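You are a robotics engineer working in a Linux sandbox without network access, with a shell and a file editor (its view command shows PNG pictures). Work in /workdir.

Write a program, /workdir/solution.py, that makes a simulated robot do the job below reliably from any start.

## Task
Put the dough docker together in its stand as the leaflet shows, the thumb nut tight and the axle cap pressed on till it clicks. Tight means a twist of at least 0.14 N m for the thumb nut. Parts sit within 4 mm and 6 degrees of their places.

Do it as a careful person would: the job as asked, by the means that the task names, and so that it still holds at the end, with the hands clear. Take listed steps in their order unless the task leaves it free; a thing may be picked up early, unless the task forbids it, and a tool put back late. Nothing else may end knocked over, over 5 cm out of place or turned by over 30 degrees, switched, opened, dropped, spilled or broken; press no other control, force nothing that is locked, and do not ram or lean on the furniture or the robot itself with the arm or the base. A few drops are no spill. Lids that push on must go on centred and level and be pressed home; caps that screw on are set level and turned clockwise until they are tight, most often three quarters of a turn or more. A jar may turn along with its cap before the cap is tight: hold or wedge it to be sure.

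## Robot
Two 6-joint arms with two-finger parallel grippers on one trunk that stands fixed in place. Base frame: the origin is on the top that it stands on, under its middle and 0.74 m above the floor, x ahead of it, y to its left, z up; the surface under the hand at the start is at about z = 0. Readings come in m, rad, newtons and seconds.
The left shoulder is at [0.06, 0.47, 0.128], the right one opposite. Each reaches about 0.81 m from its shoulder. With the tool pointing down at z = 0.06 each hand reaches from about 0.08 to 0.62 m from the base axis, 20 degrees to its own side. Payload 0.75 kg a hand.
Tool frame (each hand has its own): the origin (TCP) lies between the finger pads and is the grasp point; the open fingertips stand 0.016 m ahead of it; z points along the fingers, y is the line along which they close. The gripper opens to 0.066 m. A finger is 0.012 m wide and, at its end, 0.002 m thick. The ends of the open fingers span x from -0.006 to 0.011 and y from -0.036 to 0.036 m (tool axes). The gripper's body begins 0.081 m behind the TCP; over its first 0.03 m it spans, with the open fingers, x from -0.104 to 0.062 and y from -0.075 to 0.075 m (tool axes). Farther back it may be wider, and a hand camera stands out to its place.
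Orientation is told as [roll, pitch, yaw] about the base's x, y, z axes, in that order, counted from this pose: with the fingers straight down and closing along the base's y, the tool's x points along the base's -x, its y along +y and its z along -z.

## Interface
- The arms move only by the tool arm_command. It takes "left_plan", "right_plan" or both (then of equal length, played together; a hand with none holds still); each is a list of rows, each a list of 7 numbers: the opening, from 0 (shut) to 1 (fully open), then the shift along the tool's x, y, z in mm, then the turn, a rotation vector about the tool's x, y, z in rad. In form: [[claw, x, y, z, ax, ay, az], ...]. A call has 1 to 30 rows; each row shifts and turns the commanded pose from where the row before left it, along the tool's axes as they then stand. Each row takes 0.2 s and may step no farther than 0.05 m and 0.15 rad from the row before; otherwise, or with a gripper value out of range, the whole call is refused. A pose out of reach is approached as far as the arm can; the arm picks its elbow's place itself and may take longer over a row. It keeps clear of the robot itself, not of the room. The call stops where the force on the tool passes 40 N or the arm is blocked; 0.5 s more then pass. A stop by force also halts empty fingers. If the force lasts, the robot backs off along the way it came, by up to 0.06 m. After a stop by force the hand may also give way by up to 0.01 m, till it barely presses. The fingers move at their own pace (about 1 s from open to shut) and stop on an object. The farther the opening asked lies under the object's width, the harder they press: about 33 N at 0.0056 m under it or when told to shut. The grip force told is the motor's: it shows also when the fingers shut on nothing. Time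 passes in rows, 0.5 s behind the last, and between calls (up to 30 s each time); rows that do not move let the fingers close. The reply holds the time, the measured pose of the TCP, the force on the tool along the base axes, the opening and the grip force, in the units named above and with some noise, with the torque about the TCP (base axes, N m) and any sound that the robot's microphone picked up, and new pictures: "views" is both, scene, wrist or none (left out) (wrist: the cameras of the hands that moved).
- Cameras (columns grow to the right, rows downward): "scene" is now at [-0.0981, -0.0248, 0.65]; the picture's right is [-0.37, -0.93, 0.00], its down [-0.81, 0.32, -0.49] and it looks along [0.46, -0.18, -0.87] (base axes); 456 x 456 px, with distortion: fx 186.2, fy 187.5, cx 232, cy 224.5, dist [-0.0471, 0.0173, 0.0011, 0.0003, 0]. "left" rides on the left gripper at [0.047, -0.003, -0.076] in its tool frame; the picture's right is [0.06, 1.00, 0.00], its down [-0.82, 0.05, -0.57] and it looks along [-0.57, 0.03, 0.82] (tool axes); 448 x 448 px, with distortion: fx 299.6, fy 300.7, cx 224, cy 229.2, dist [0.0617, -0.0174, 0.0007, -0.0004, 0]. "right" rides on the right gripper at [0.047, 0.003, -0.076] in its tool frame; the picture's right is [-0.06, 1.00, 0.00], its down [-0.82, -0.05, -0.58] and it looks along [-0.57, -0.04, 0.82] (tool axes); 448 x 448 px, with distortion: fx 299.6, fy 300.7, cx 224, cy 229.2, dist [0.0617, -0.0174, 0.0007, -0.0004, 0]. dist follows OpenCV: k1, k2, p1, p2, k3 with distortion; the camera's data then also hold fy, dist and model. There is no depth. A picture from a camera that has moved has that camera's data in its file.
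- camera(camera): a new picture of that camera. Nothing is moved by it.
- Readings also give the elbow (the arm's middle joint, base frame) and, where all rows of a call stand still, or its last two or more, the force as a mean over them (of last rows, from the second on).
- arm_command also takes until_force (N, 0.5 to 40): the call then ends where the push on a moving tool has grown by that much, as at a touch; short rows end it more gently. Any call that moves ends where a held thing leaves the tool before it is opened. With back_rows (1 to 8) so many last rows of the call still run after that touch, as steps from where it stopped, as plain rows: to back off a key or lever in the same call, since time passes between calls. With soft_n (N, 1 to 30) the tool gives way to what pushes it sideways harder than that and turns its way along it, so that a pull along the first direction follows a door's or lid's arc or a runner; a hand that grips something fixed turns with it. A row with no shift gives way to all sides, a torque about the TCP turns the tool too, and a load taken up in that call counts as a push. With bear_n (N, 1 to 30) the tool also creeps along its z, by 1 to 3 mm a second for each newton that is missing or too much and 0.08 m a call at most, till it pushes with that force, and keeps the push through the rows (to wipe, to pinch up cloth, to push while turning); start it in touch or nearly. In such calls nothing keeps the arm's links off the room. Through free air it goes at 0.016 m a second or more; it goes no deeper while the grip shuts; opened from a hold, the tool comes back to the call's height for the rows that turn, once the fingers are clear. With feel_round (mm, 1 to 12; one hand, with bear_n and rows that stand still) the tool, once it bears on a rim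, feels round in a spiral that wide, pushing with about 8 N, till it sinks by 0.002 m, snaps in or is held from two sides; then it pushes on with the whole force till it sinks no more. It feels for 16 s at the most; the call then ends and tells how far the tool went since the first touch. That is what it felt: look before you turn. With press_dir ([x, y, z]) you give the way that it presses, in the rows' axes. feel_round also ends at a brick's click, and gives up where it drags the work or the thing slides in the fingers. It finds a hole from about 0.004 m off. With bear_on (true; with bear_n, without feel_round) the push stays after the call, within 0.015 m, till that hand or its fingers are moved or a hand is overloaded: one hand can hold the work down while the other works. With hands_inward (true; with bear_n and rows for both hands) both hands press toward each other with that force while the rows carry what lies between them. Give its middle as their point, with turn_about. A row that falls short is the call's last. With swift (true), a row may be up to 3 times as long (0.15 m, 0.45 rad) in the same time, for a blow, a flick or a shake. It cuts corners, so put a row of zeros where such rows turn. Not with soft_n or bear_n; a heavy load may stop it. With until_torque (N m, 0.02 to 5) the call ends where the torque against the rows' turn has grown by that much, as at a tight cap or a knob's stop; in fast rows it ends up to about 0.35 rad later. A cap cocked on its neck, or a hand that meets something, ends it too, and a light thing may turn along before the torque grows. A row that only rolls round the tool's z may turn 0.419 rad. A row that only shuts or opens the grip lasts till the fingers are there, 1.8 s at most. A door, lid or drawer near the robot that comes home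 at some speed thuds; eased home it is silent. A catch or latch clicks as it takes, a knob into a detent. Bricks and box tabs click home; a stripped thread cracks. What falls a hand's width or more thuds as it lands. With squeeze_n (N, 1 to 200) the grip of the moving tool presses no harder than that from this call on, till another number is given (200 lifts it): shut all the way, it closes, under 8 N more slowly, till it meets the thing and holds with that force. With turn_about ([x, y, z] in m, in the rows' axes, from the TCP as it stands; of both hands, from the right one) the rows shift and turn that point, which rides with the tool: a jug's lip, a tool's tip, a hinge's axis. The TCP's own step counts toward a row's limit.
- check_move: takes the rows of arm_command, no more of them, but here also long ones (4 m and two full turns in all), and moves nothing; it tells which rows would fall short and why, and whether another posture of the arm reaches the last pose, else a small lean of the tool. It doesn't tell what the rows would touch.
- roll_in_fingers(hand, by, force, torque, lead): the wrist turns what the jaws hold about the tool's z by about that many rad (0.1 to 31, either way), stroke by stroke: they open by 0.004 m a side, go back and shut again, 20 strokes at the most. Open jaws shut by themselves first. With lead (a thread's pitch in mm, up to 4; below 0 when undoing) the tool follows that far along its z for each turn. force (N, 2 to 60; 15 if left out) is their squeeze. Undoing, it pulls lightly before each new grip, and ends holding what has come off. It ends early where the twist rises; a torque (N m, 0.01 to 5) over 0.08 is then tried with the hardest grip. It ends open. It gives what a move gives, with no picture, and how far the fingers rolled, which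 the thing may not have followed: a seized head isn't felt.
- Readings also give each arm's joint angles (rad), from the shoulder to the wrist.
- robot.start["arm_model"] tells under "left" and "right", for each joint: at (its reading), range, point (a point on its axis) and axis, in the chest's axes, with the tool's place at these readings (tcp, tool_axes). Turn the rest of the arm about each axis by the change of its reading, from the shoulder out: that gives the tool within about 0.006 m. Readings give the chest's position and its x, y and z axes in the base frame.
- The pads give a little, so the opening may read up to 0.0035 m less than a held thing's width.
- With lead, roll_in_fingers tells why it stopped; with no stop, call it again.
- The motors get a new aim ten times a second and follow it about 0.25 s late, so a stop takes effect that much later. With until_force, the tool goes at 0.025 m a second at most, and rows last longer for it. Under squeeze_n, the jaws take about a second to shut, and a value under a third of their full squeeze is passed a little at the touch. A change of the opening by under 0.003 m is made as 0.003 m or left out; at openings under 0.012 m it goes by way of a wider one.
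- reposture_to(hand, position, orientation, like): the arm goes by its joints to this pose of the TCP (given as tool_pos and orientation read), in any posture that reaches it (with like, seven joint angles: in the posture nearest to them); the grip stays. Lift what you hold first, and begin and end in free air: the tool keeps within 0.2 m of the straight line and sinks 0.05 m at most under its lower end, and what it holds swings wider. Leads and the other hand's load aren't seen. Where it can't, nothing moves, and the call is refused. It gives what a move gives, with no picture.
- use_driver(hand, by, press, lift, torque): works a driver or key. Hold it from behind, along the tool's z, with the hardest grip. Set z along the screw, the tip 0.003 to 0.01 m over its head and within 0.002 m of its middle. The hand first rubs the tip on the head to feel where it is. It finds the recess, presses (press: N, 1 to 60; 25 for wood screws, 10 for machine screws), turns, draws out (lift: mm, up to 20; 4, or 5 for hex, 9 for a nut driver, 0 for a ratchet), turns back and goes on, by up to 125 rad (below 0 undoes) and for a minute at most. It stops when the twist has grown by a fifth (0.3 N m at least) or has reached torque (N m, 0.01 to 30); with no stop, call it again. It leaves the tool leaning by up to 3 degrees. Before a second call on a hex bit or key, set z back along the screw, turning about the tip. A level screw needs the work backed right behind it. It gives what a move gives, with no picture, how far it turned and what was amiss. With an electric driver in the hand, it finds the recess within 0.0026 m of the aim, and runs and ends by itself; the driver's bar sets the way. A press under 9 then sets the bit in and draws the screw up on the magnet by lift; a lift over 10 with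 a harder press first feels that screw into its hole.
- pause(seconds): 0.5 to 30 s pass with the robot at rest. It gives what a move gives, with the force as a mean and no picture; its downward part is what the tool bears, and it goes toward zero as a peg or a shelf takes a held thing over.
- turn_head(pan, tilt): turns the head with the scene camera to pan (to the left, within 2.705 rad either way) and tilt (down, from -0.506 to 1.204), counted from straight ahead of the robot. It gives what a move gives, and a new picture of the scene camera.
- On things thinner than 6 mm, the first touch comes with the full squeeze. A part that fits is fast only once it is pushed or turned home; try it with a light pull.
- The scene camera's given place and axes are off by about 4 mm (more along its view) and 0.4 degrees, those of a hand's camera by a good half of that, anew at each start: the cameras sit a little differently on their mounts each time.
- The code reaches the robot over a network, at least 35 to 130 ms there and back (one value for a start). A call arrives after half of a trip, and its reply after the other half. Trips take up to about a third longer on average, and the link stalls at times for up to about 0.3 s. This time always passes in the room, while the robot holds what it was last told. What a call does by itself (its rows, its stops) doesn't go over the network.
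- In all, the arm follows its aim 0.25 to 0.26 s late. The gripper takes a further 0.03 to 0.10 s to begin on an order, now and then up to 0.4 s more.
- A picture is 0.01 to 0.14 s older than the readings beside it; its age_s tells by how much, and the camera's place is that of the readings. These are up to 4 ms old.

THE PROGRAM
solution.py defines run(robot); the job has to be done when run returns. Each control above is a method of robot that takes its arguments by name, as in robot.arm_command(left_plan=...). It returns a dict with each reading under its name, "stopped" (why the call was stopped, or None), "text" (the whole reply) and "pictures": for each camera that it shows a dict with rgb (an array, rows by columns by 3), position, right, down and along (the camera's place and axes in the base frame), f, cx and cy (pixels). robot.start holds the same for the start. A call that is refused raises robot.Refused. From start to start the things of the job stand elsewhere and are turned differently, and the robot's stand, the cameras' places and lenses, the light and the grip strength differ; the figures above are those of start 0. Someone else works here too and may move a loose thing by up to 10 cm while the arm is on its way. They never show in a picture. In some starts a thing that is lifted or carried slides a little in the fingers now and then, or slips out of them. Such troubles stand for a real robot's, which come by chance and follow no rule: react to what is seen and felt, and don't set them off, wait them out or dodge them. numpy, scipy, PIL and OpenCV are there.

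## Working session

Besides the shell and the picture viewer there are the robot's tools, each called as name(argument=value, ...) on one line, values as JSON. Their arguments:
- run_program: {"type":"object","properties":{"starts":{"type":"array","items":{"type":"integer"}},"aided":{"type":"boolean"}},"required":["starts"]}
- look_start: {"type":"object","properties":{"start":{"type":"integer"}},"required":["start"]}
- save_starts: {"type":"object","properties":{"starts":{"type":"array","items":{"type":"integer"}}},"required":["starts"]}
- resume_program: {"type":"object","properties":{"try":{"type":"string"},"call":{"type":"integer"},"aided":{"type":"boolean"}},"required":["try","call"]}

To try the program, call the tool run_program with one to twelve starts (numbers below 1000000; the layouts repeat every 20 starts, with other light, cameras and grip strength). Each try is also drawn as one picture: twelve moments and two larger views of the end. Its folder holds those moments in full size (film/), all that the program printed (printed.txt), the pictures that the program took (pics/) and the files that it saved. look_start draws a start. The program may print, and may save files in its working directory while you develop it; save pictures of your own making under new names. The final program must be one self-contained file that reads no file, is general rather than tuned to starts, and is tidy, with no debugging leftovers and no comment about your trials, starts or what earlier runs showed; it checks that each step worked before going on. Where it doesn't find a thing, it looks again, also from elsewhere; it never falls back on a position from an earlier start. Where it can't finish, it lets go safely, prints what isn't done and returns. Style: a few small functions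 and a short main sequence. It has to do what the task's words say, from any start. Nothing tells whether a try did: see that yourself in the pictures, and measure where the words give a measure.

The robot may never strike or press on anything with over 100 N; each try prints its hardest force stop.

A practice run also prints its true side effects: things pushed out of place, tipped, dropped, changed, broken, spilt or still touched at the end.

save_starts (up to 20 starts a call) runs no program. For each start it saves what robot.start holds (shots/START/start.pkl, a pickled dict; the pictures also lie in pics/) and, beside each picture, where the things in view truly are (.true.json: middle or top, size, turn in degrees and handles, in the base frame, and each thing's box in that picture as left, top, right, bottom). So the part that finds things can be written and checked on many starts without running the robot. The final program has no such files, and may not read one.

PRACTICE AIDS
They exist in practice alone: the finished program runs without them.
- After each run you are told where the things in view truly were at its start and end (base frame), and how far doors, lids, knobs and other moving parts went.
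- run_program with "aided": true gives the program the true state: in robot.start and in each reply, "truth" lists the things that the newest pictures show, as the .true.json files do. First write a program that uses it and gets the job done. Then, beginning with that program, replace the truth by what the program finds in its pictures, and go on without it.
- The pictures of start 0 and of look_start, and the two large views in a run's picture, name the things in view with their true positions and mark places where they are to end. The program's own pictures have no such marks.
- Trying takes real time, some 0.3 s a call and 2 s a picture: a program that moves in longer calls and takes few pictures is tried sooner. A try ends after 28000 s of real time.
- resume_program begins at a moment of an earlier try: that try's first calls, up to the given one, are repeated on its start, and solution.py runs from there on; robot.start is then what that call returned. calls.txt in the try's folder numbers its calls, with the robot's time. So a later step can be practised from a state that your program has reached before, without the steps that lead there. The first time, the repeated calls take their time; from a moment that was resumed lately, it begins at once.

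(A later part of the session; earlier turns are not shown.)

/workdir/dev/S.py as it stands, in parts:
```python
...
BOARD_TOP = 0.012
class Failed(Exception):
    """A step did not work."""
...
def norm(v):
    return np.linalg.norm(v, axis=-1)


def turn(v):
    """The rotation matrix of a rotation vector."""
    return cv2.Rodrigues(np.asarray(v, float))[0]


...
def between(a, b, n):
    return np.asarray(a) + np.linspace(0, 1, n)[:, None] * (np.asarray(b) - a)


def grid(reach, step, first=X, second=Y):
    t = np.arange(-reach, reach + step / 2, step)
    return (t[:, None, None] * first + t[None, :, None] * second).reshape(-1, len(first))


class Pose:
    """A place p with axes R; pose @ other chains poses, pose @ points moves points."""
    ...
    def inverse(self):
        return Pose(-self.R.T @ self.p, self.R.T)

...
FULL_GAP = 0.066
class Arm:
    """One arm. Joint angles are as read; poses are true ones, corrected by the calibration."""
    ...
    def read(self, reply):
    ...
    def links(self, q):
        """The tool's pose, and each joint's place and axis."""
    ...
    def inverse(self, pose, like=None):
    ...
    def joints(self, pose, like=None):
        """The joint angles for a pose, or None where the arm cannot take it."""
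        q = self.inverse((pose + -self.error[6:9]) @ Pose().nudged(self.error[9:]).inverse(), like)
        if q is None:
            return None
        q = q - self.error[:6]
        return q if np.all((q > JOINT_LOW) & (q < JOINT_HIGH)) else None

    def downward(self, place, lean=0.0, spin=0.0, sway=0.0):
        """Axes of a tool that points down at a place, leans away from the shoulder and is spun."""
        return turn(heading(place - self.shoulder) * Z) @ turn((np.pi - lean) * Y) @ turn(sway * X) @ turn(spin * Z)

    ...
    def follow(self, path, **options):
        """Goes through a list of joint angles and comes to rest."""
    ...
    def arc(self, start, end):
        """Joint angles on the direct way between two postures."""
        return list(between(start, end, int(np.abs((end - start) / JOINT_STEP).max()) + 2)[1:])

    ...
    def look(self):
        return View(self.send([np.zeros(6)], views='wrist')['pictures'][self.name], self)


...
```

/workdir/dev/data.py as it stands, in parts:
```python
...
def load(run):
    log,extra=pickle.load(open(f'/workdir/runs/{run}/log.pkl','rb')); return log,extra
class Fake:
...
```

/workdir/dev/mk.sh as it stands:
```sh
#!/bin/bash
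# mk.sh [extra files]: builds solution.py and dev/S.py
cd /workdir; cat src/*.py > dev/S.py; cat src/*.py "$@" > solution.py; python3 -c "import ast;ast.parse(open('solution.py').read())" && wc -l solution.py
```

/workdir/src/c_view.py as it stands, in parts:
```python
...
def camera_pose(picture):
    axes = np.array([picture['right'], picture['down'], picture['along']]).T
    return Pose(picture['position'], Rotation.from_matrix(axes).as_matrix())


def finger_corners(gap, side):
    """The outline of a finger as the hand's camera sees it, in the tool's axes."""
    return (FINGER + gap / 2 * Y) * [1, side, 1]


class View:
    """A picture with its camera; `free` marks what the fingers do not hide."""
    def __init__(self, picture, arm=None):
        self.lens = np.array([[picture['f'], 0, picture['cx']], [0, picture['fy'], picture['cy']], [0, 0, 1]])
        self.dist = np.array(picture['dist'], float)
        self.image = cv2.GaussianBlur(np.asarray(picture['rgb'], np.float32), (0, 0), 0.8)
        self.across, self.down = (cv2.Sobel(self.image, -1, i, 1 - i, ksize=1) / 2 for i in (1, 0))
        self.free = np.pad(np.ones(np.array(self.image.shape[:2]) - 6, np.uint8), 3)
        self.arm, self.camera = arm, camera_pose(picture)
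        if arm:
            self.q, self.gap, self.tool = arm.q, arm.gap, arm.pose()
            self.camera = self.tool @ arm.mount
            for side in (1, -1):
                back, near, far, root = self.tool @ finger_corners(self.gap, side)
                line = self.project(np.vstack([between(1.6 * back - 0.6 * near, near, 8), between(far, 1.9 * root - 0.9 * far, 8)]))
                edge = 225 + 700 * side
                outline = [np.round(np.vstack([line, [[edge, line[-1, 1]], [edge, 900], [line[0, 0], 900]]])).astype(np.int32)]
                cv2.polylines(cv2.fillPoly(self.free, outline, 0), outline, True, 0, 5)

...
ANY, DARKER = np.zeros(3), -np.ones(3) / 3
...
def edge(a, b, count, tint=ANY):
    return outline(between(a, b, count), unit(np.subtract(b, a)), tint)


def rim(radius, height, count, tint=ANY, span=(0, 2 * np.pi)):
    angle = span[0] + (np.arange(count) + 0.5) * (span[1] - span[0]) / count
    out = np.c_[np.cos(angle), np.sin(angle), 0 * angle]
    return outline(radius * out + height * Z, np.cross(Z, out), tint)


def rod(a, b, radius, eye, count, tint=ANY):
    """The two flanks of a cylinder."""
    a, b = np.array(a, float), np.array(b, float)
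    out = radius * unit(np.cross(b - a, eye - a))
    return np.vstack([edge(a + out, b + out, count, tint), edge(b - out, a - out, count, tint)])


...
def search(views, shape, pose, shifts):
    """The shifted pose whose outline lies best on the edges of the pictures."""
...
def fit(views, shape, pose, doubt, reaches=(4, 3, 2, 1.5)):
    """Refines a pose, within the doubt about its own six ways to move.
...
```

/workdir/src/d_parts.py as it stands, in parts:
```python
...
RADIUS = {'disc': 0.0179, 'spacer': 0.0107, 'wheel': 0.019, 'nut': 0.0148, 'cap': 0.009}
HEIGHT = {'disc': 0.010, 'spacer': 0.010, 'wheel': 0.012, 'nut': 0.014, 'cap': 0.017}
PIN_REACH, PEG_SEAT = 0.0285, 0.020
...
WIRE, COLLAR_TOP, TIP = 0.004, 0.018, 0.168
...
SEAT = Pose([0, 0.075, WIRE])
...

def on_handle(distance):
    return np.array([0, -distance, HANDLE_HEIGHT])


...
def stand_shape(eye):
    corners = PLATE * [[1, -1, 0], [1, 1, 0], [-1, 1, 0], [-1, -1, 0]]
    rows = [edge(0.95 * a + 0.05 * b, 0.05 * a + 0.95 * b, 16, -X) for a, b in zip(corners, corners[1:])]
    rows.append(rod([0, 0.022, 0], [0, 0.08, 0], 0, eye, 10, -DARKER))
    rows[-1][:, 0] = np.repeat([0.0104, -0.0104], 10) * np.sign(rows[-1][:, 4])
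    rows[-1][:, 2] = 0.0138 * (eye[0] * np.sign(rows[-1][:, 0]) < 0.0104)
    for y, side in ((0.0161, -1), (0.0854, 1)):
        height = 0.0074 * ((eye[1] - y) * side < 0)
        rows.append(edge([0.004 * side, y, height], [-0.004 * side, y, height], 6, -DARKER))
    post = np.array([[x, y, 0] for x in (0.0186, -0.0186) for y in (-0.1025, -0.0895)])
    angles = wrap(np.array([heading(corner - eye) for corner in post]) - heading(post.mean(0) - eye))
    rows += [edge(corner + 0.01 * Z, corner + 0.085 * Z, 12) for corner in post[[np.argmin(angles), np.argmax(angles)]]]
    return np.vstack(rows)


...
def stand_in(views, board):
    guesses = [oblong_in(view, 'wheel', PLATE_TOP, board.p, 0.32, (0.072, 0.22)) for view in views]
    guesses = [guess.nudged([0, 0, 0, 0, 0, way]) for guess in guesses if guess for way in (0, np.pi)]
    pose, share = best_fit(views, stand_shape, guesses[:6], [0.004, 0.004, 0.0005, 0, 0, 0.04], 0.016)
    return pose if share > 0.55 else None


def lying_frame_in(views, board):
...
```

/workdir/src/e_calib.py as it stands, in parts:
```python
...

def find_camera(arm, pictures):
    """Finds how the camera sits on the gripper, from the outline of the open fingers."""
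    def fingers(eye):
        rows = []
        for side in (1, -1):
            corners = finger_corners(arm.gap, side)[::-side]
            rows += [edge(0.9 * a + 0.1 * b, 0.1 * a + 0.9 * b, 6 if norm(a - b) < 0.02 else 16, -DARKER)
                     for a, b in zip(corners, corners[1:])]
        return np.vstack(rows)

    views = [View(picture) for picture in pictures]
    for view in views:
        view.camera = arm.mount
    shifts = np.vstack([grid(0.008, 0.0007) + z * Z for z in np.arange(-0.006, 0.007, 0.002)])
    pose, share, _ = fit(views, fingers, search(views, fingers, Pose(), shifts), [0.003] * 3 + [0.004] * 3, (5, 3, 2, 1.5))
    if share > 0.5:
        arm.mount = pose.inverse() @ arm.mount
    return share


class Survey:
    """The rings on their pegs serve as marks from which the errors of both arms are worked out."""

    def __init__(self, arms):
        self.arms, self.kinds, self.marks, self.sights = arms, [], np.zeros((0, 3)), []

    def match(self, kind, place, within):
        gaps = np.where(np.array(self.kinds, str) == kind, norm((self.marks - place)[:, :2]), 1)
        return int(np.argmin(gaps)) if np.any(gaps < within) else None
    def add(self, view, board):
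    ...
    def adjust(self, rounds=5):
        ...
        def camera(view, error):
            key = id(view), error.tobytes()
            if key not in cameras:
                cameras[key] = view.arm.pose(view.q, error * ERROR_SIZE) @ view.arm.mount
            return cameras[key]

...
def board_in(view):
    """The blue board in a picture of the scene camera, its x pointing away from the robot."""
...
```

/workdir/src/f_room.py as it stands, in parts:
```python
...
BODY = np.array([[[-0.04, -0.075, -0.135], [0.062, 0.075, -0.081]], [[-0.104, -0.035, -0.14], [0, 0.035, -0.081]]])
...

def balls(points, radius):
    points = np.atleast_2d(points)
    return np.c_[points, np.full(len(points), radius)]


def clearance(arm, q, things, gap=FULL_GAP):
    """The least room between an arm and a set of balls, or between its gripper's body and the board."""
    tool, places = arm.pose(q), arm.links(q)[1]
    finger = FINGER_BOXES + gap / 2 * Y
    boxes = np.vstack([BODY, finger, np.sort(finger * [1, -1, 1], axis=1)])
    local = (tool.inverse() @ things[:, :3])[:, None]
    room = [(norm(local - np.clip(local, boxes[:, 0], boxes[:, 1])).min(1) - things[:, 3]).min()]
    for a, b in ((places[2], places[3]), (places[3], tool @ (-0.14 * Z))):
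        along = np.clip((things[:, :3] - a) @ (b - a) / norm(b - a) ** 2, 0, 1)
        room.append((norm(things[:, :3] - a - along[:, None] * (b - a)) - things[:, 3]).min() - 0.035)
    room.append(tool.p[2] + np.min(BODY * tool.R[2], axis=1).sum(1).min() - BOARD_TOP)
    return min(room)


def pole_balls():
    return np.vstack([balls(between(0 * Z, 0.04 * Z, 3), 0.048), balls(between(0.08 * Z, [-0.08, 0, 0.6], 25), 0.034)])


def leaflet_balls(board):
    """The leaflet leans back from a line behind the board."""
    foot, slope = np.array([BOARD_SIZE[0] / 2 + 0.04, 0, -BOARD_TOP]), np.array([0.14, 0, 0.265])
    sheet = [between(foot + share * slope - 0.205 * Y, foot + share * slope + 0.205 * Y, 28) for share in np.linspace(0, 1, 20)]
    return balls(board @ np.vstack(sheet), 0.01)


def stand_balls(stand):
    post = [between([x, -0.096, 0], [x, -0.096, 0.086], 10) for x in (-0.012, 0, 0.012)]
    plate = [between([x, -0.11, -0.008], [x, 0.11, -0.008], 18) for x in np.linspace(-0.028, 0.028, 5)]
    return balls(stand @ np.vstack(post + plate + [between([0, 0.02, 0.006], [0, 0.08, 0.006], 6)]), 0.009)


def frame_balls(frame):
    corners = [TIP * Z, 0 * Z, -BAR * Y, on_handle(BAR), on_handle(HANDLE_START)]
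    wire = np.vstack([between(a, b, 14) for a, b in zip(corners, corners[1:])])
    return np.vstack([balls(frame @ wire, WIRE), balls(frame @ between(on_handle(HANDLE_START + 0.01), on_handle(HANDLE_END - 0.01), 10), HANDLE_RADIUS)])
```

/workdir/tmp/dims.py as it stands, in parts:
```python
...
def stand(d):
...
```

View /workdir/tmp/m.png

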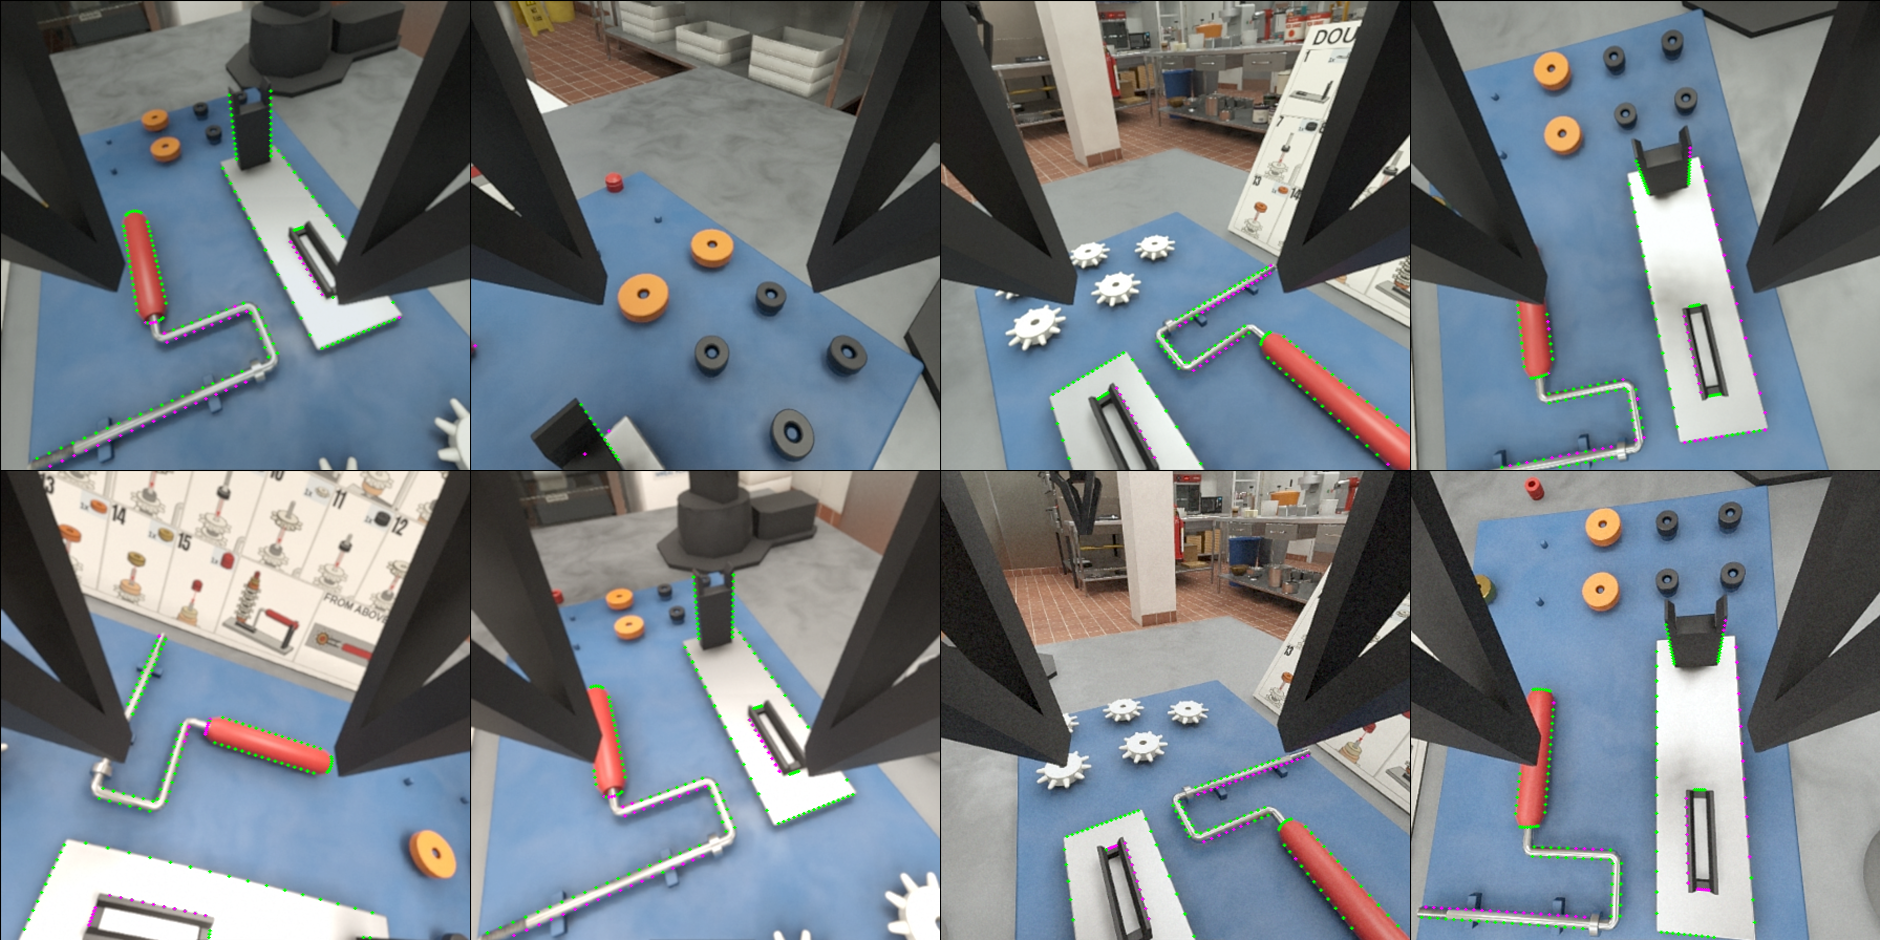

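```bash
cd /workdir && python3 - <<'E'
s=open('src/d_parts.py').read()
i=s.index("    rows.append(rod([0, 0.022, 0]"); j=s.index("    post = np.array")
s=s[:i]+"""    for side in (1, -1):
        x, y = 0.0104 * side, 0.0508 + 0.0347 * side
        wall, stop = 0.0138 * ((eye[0] - x) * side < 0), 0.0074 * ((eye[1] - y) * side < 0)
        rows.append(edge([x, 0.0508 - 0.029 * side, wall], [x, 0.0508 + 0.029 * side, wall], 10, -DARKER))
        rows.append(edge([0.004 * side, y, stop], [-0.004 * side, y, stop], 6, -DARKER))
"""+s[j:]
open('src/d_parts.py','w').write(s)
s=open('src/f_room.py').read()
s=s.replace('''def pole_balls():''','''def arm_balls(arm):
    tool, places = arm.pose(), arm.links(arm.q)[1]
    return np.vstack([balls(between(places[2], places[3], 10), 0.04), balls(between(places[3], tool @ (-0.05 * Z), 6), 0.04),
                      balls(tool @ np.array([[-0.07, 0, -0.11], [0.02, 0.04, -0.11], [0.02, -0.04, -0.11]]), 0.045),
                      balls(tool @ between(-arm.gap / 2 * Y, arm.gap / 2 * Y, 3), 0.02)])


def pole_balls():''')
open('src/f_room.py','w').write(s)
E
cat > src/g_job.py <<'E'

# ---------------------------------------------------------------- the work place

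# Survey views: the point looked at on the board (y toward the arm's side), the hand's height, lean, spin and sway.
SURVEY = [(-0.04, 0.22, 0.21, 0.2, 0.0, 0.0), (-0.04, 0.22, 0.17, 0.0, 1.3, 0.25), (-0.04, 0.22, 0.16, 0.45, 2.6, -0.2),
          (-0.04, 0.22, 0.19, -0.1, -1.3, -0.2), (-0.04, 0.22, 0.16, 0.5, -2.6, 0.2), (0.03, 0.22, 0.16, -0.2, 0.3, 0.0),
          (-0.06, 0.1, 0.22, 0.4, -2.7, 0.0), (-0.05, -0.08, 0.21, 0.3, 0.0, 0.0), (0.04, 0.0, 0.19, 0.25, 1.0, 0.0),
          (-0.07, 0.0, 0.2, 0.4, 2.7, 0.0)]


class Bench:
    """The two arms and what is known of the things in front of them."""

    def __init__(self, robot):
        self.robot = robot
        self.arms = self.left, self.right = Arm(robot, 'left'), Arm(robot, 'right')
        self.board = self.stand = self.frame = None
        self.loose = []  # kind and place of the top of each part that lies about
        self.stack = []  # the kinds that are on the axle

    def obstacles(self, arm, without=None):
        found = [pole_balls(), arm_balls(self.right if arm is self.left else self.left)]
        if self.board:
            found.append(leaflet_balls(self.board))
        if self.stand:
            found.append(stand_balls(self.stand))
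        if self.frame and without != 'frame':
            found.append(frame_balls(self.frame))
            found += [part_balls(kind, self.frame @ (stack_top(self.stack[:i + 1]) * Z)) for i, kind in enumerate(self.stack)]
        found += [part_balls(kind, top) for kind, top in self.loose if top is not without]
        return np.vstack(found)

    def travel(self, arm, goal, without=None):
        """Takes a hand through free air, on the lowest way that keeps clear."""
        things, start, end = self.obstacles(arm, without), arm.pose(), arm.joints(goal)
        if end is None:
            raise Failed(f'the {arm.name} arm cannot reach that far')
        best = None
        for height in (0, 0.12, 0.18, 0.24, 0.28):
            stops = [arm.joints(pose + max(0, height - pose.p[2]) * Z, like) for pose, like in ((start, arm.q), (goal, end))]
            stops = [arm.q] + [q for q in stops if q is not None] + [end]
            path = [q for a, b in zip(stops, stops[1:]) if norm(a - b) > 1e-3 for q in arm.arc(a, b)] or [end]
            room = [min(clearance(arm, q, things, load=True), 0.03) for q in [arm.q] + path]
            lack = min(room[0], room[-1]) - min(room)
            if best is None or lack < best[0]:
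                best = lack, path
            if lack < 0.003:
                break
        if arm.follow(best[1])['stopped']:
            raise Failed(f'the {arm.name} arm was stopped on its way')

    def park(self, arm):
        place = np.array([0.26, 0.4 * arm.side, 0.25])
        self.travel(arm, Pose(place, arm.downward(place)))

    def look_at(self, arm, target, height, lean=0.2, spin=0.0, sway=0.0):
        """A picture of a point, or None if the hand cannot get there."""
        R = arm.downward(target, lean, spin, sway)
        sight, lens = R @ [-0.3, 0, 0.95], R @ arm.mount.p
        goal = Pose(target - lens + sight * (height - target[2] + lens[2]) / sight[2], R)
        q = arm.joints(goal)
        if q is None or clearance(arm, q, self.obstacles(arm)) < 0.025:
            return None
        self.travel(arm, goal)
        return arm.look()

    def find_board(self):
        for pan, tilt in ((-0.1, 1.1), (0.3, 0.9), (-0.5, 0.9), (0.0, 0.7)):
            self.board = board_in(View(self.robot.turn_head(pan=pan, tilt=tilt)['pictures']['scene']))
            if self.board:
                return
        raise Failed('the board is not to be seen')

    def survey(self):
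        """Calibrates the arms and finds the stand, the frame and the rings."""
        for arm in self.arms:
            self.park(arm)
        self.find_board()
        survey, views = Survey(self.arms), []
        for arm in self.arms:
            for x, y, height, lean, spin, sway in SURVEY:
                view = self.look_at(arm, self.board @ [x, y * arm.side, 0.02], height, lean, -spin * arm.side, -sway * arm.side)
                if view and find_camera(arm, view):
                    views.append(arm.look() if not any(v.arm is arm for v in views) else view)
                    survey.add(views[-1], self.board)
            self.park(arm)
        survey.adjust(30)
        for view in views:
            view.camera = view.arm.pose(view.q) @ view.arm.mount
        self.loose = [(kind, mark) for i, (kind, mark) in enumerate(zip(survey.kinds, survey.marks))
                      if sum(i in marks for _, marks, _ in survey.sights) > 1]
        views = [view for view in views if norm((view.camera.p - self.board.p)[:2]) < 0.22]
        self.stand, self.frame = stand_in(views, self.board), lying_frame_in(views, self.board)
        return survey

E
python3 - <<'E'
s=open('/workdir/src/f_room.py').read()
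s=s.replace('''def clearance(arm, q, things, gap=FULL_GAP):''','''def clearance(arm, q, things, gap=FULL_GAP, load=False):''')
s=s.replace('''    boxes = np.vstack([BODY, finger, np.sort(finger * [1, -1, 1], axis=1)])
''','''    boxes = np.vstack([BODY, finger, np.sort(finger * [1, -1, 1], axis=1)] + [LOAD] * load)
''')
s=s.replace('''    room.append(tool.p[2] + np.min(BODY * tool.R[2], axis=1).sum(1).min() - BOARD_TOP)''','''    room.append(tool.p[2] + np.min((boxes if load else BODY) * tool.R[2], axis=1).sum(1).min() - BOARD_TOP)''')
s=s.replace('''

def balls(''','''LOAD = np.array([[[-0.025, -0.03, -0.005], [0.03, 0.03, 0.025]]])


def balls(''',1)
s+='''
def part_balls(kind, top):
    size, height = PIN_REACH if kind == 'wheel' else RADIUS[kind], HEIGHT[kind] / 2
    return balls(top + rim(size - height, -height, 10)[:, :3], height)

'''
open('/workdir/src/f_room.py','w').write(s)
s=open('/workdir/src/d_parts.py').read()
s=s.replace('''def on_handle(distance):''','''def stack_top(kinds):
    return COLLAR_TOP + sum(HEIGHT[kind] for kind in kinds)


def on_handle(distance):''')
open('/workdir/src/d_parts.py','w').write(s)
s=open('/workdir/src/e_calib.py').read()
i=s.index("def find_camera"); j=s.index("class Survey")
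s=s[:i]+'''def find_camera(arm, view):
    """Finds how the camera sits on the gripper, from the outline of the open fingers."""
    def fingers(eye):
        rows = []
        for side in (1, -1):
            corners = finger_corners(view.gap, side)[::-side]
            rows += [edge(0.9 * a + 0.1 * b, 0.1 * a + 0.9 * b, 12 if norm(a - b) < 0.02 else 32, -DARKER)
                     for a, b in zip(corners, corners[1:])]
        return np.vstack(rows)

    bare = View(view.picture)
    bare.camera = arm.mount
    shifts = np.vstack([grid(0.008, 0.0007) + z * Z for z in np.arange(-0.006, 0.007, 0.002)])
    pose, share, _ = fit([bare], fingers, search([bare], fingers, Pose(), shifts), [0.003] * 3 + [0.004] * 3, (5, 3, 2, 1.5))
    if share > 0.6:
        arm.mount = pose.inverse() @ arm.mount
    return share > 0.6


'''+s[j:]
open('/workdir/src/e_calib.py','w').write(s)
s=open('/workdir/src/c_view.py').read()
s=s.replace("self.arm, self.camera = arm, camera_pose(picture)","self.picture, self.arm, self.camera = picture, arm, camera_pose(picture)")
open('/workdir/src/c_view.py','w').write(s)
s=open('/workdir/src/g_job.py').read()
s=s.replace('''            for x, y, height, lean, spin, sway in SURVEY:
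                view = self.look_at(arm, self.board @ [x, y * arm.side, 0.02], height, lean, -spin * arm.side, -sway * arm.side)
                if view and find_camera(arm, view):
                    views.append(arm.look() if not any(v.arm is arm for v in views) else view)
                    survey.add(views[-1], self.board)
''','''            known = False
            for x, y, height, lean, spin, sway in SURVEY:
                view = self.look_at(arm, self.board @ [x, y * arm.side, 0.02], height, lean, -spin * arm.side, -sway * arm.side)
                if view and not known:
                    known = find_camera(arm, view)
                    view = View(view.picture, arm)
                if view and known:
                    views.append(view)
                    survey.add(view, self.board)
''')
open('/workdir/src/g_job.py','w').write(s)
E
dev/mk.sh; cat > tmp/plan.py <<'E'
import sys,time; sys.path.insert(0,'/workdir/dev')
from data import *
log,_=load('009_start9'); b=Bench(Fake(log))
for off in ((0,0,0),(.05,-.05,0),(.05,0,0)):
    off=np.array(off); b.board=Pose(off+[.255,-.05,.012]); b.stand=Pose(off+[.17,-.08,.024]); lying=Pose(off+[.237,.035,.024],turn(Y*np.pi/2))
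    b.loose=[('spacer',off+[.135,-.255,.03]),('spacer',off+[.195,-.255,.03]),('disc',off+[.26,-.25,.03])]
    a=b.right; things=b.obstacles(a,'frame'); out=[]
    for flip in (0,np.pi):
      for roll in (0,.17,.35):
        for lean in np.arange(0,1,.1):
          for s in (.085,.1,.115):
            g=Pose(on_handle(s),turn(-Y*np.pi/2)@turn(roll*Y)@turn(lean*X)@turn(np.pi*Y)@turn((np.pi/2+flip)*Z))@Pose([-.003,0,-.008])
            poses=[lying@g,b.stand@SEAT@g,b.stand@SEAT@g@Pose(-.035*Z),(b.stand@SEAT+.06*Z)@g]
            qs=[a.joints(p) for p in poses]
            if any(q is None for q in qs): continue
            c=[clearance(a,q,things,.04) for q in qs]
            out.append((round(min(c),3),round(flip,1),roll,round(lean,1),s,np.round(c,3),qs[0].round(1),qs[1].round(1)))
    out.sort(key=lambda o:-o[0]); print(off)
    for o in out[:5]+[o for o in out if o[2]==0][:3]: print(*o)
E
python3 tmp/plan.py
```

```text
780 solution.py
[0 0 0]
0.033 0 0.35 0.3 0.085 [0.05  0.033 0.036 0.041] [0.8 0.6 1.5 0.5 1.1 2.2] [ 1.8  0.3  2.2 -1.4  1.3 -2.2]
0.032 0 0.35 0.2 0.1 [0.06  0.032 0.037 0.038] [0.8 0.6 1.4 0.4 1.2 2.3] [ 1.8  0.3  2.2 -1.3  1.3 -2.2]
0.032 0 0.35 0.4 0.085 [0.038 0.032 0.042 0.043] [0.8 0.5 1.6 0.6 1.1 2.1] [ 1.8  0.2  2.3 -1.5  1.2 -2.1]
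0.03 0 0.17 0.4 0.085 [0.046 0.03  0.037 0.035] [0.9 0.5 1.7 0.5 0.9 2.2] [ 1.8  0.3  2.3 -1.6  1.4 -2.1]
0.03 3.1 0.35 0.5 0.1 [0.033 0.03  0.036 0.039] [ 0.8  0.5  1.7  0.7  1.  -1.1] [ 1.8  0.2  2.4 -1.6  1.2  1.1]
0.019 0 0 0.2 0.1 [0.066 0.019 0.019 0.031] [1.  0.4 1.6 0.1 0.9 2.4] [ 1.9  0.5  2.2 -1.5  1.6 -2.1]
0.019 0 0 0.3 0.085 [0.065 0.019 0.019 0.035] [0.9 0.4 1.7 0.2 0.8 2.4] [ 1.8  0.5  2.2 -1.6  1.6 -2.1]
0.019 0 0 0.3 0.1 [0.06  0.019 0.019 0.024] [0.9 0.4 1.7 0.3 0.8 2.3] [ 1.9  0.4  2.2 -1.6  1.6 -2. ]
[ 0.05 -0.05  0.  ]
0.043 0 0.35 0.2 0.085 [0.06  0.043 0.055 0.051] [0.7 0.6 1.4 0.4 1.3 2.2] [ 1.7  0.2  2.3 -1.4  1.2 -2.2]
0.043 3.1 0.35 0.3 0.085 [0.05  0.043 0.058 0.06 ] [ 0.7  0.6  1.4  0.5  1.2 -1. ] [ 1.7  0.1  2.4 -1.5  1.2  1. ]
0.042 0 0.35 0.1 0.085 [0.062 0.042 0.061 0.054] [0.7 0.7 1.3 0.3 1.4 2.2] [ 1.7  0.2  2.3 -1.3  1.3 -2.2]
0.042 3.1 0.35 0.1 0.1 [0.062 0.045 0.042 0.051] [ 0.7  0.6  1.3  0.3  1.4 -0.9] [ 1.7  0.2  2.3 -1.3  1.3  0.9]
0.042 3.1 0.35 0.2 0.085 [0.057 0.042 0.043 0.06 ] [ 0.7  0.6  1.3  0.4  1.3 -0.9] [ 1.7  0.2  2.3 -1.4  1.2  0.9]
0.019 0 0 0.0 0.085 [0.068 0.019 0.019 0.051] [ 0.9  0.5  1.5 -0.   1.1  2.4] [ 1.7  0.5  2.2 -1.4  1.6 -2.1]
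0.019 0 0 0.0 0.1 [0.068 0.019 0.019 0.036] [ 0.9  0.5  1.5 -0.   1.1  2.4] [ 1.7  0.4  2.2 -1.4  1.6 -2. ]
0.019 0 0 0.0 0.115 [0.068 0.019 0.019 0.023] [ 0.8  0.5  1.6 -0.   1.1  2.4] [ 1.7  0.4  2.3 -1.4  1.6 -2. ]
[0.05 0.   0.  ]
0.038 0 0.35 0.3 0.085 [0.05  0.038 0.049 0.049] [0.8 0.7 1.3 0.5 1.3 2.2] [ 1.7  0.2  2.2 -1.5  1.2 -2.2]
0.037 0 0.35 0.2 0.085 [0.06  0.043 0.037 0.051] [0.8 0.7 1.2 0.4 1.4 2.3] [ 1.7  0.3  2.1 -1.4  1.2 -2.3]
0.035 3.1 0.35 0.4 0.1 [0.042 0.035 0.042 0.044] [ 0.7  0.6  1.4  0.6  1.2 -1. ] [ 1.6  0.2  2.3 -1.7  1.1  1. ]
0.034 0 0.35 0.1 0.1 [0.062 0.034 0.035 0.042] [0.8 0.8 1.1 0.3 1.5 2.3] [ 1.7  0.3  2.1 -1.3  1.3 -2.3]
0.032 0 0.17 0.3 0.085 [0.059 0.032 0.038 0.041] [0.8 0.6 1.4 0.4 1.1 2.2] [ 1.7  0.3  2.2 -1.6  1.3 -2.1]
0.019 0 0 0.0 0.115 [0.068 0.019 0.019 0.023] [ 0.9  0.6  1.4 -0.   1.2  2.5] [ 1.7  0.5  2.1 -1.5  1.6 -2.1]
0.019 0 0 0.1 0.1 [0.067 0.019 0.019 0.034] [0.9 0.6 1.4 0.1 1.1 2.4] [ 1.7  0.5  2.1 -1.5  1.6 -2.1]
0.019 0 0 0.2 0.085 [0.066 0.019 0.019 0.041] [0.9 0.6 1.4 0.1 1.  2.4] [ 1.7  0.5  2.1 -1.6  1.5 -2.1]
```

```bash
cd /workdir && ls && wc -l src/*.py dev/*.py
```

```text
dev
pics
runs
shots
solution.py
src
start0
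tmp
    86 src/a_base.py
   138 src/b_arm.py
   146 src/c_view.py
   153 src/d_parts.py
    96 src/e_calib.py
    62 src/f_room.py
    99 src/g_job.py
   207 dev/L.py
   780 dev/S.py
    14 dev/crop.py
    91 dev/data.py
    13 dev/e1.py
    28 dev/e2.py
    28 dev/e3.py
    35 dev/e4.py
    40 dev/e5.py
    12 dev/e6.py
    46 dev/kin.py
    44 dev/lib0.py
    55 dev/lib1.py
    13 dev/log.py
    14 dev/mont.py
    81 dev/vis.py
    36 dev/vis2.py
  2317 total
```

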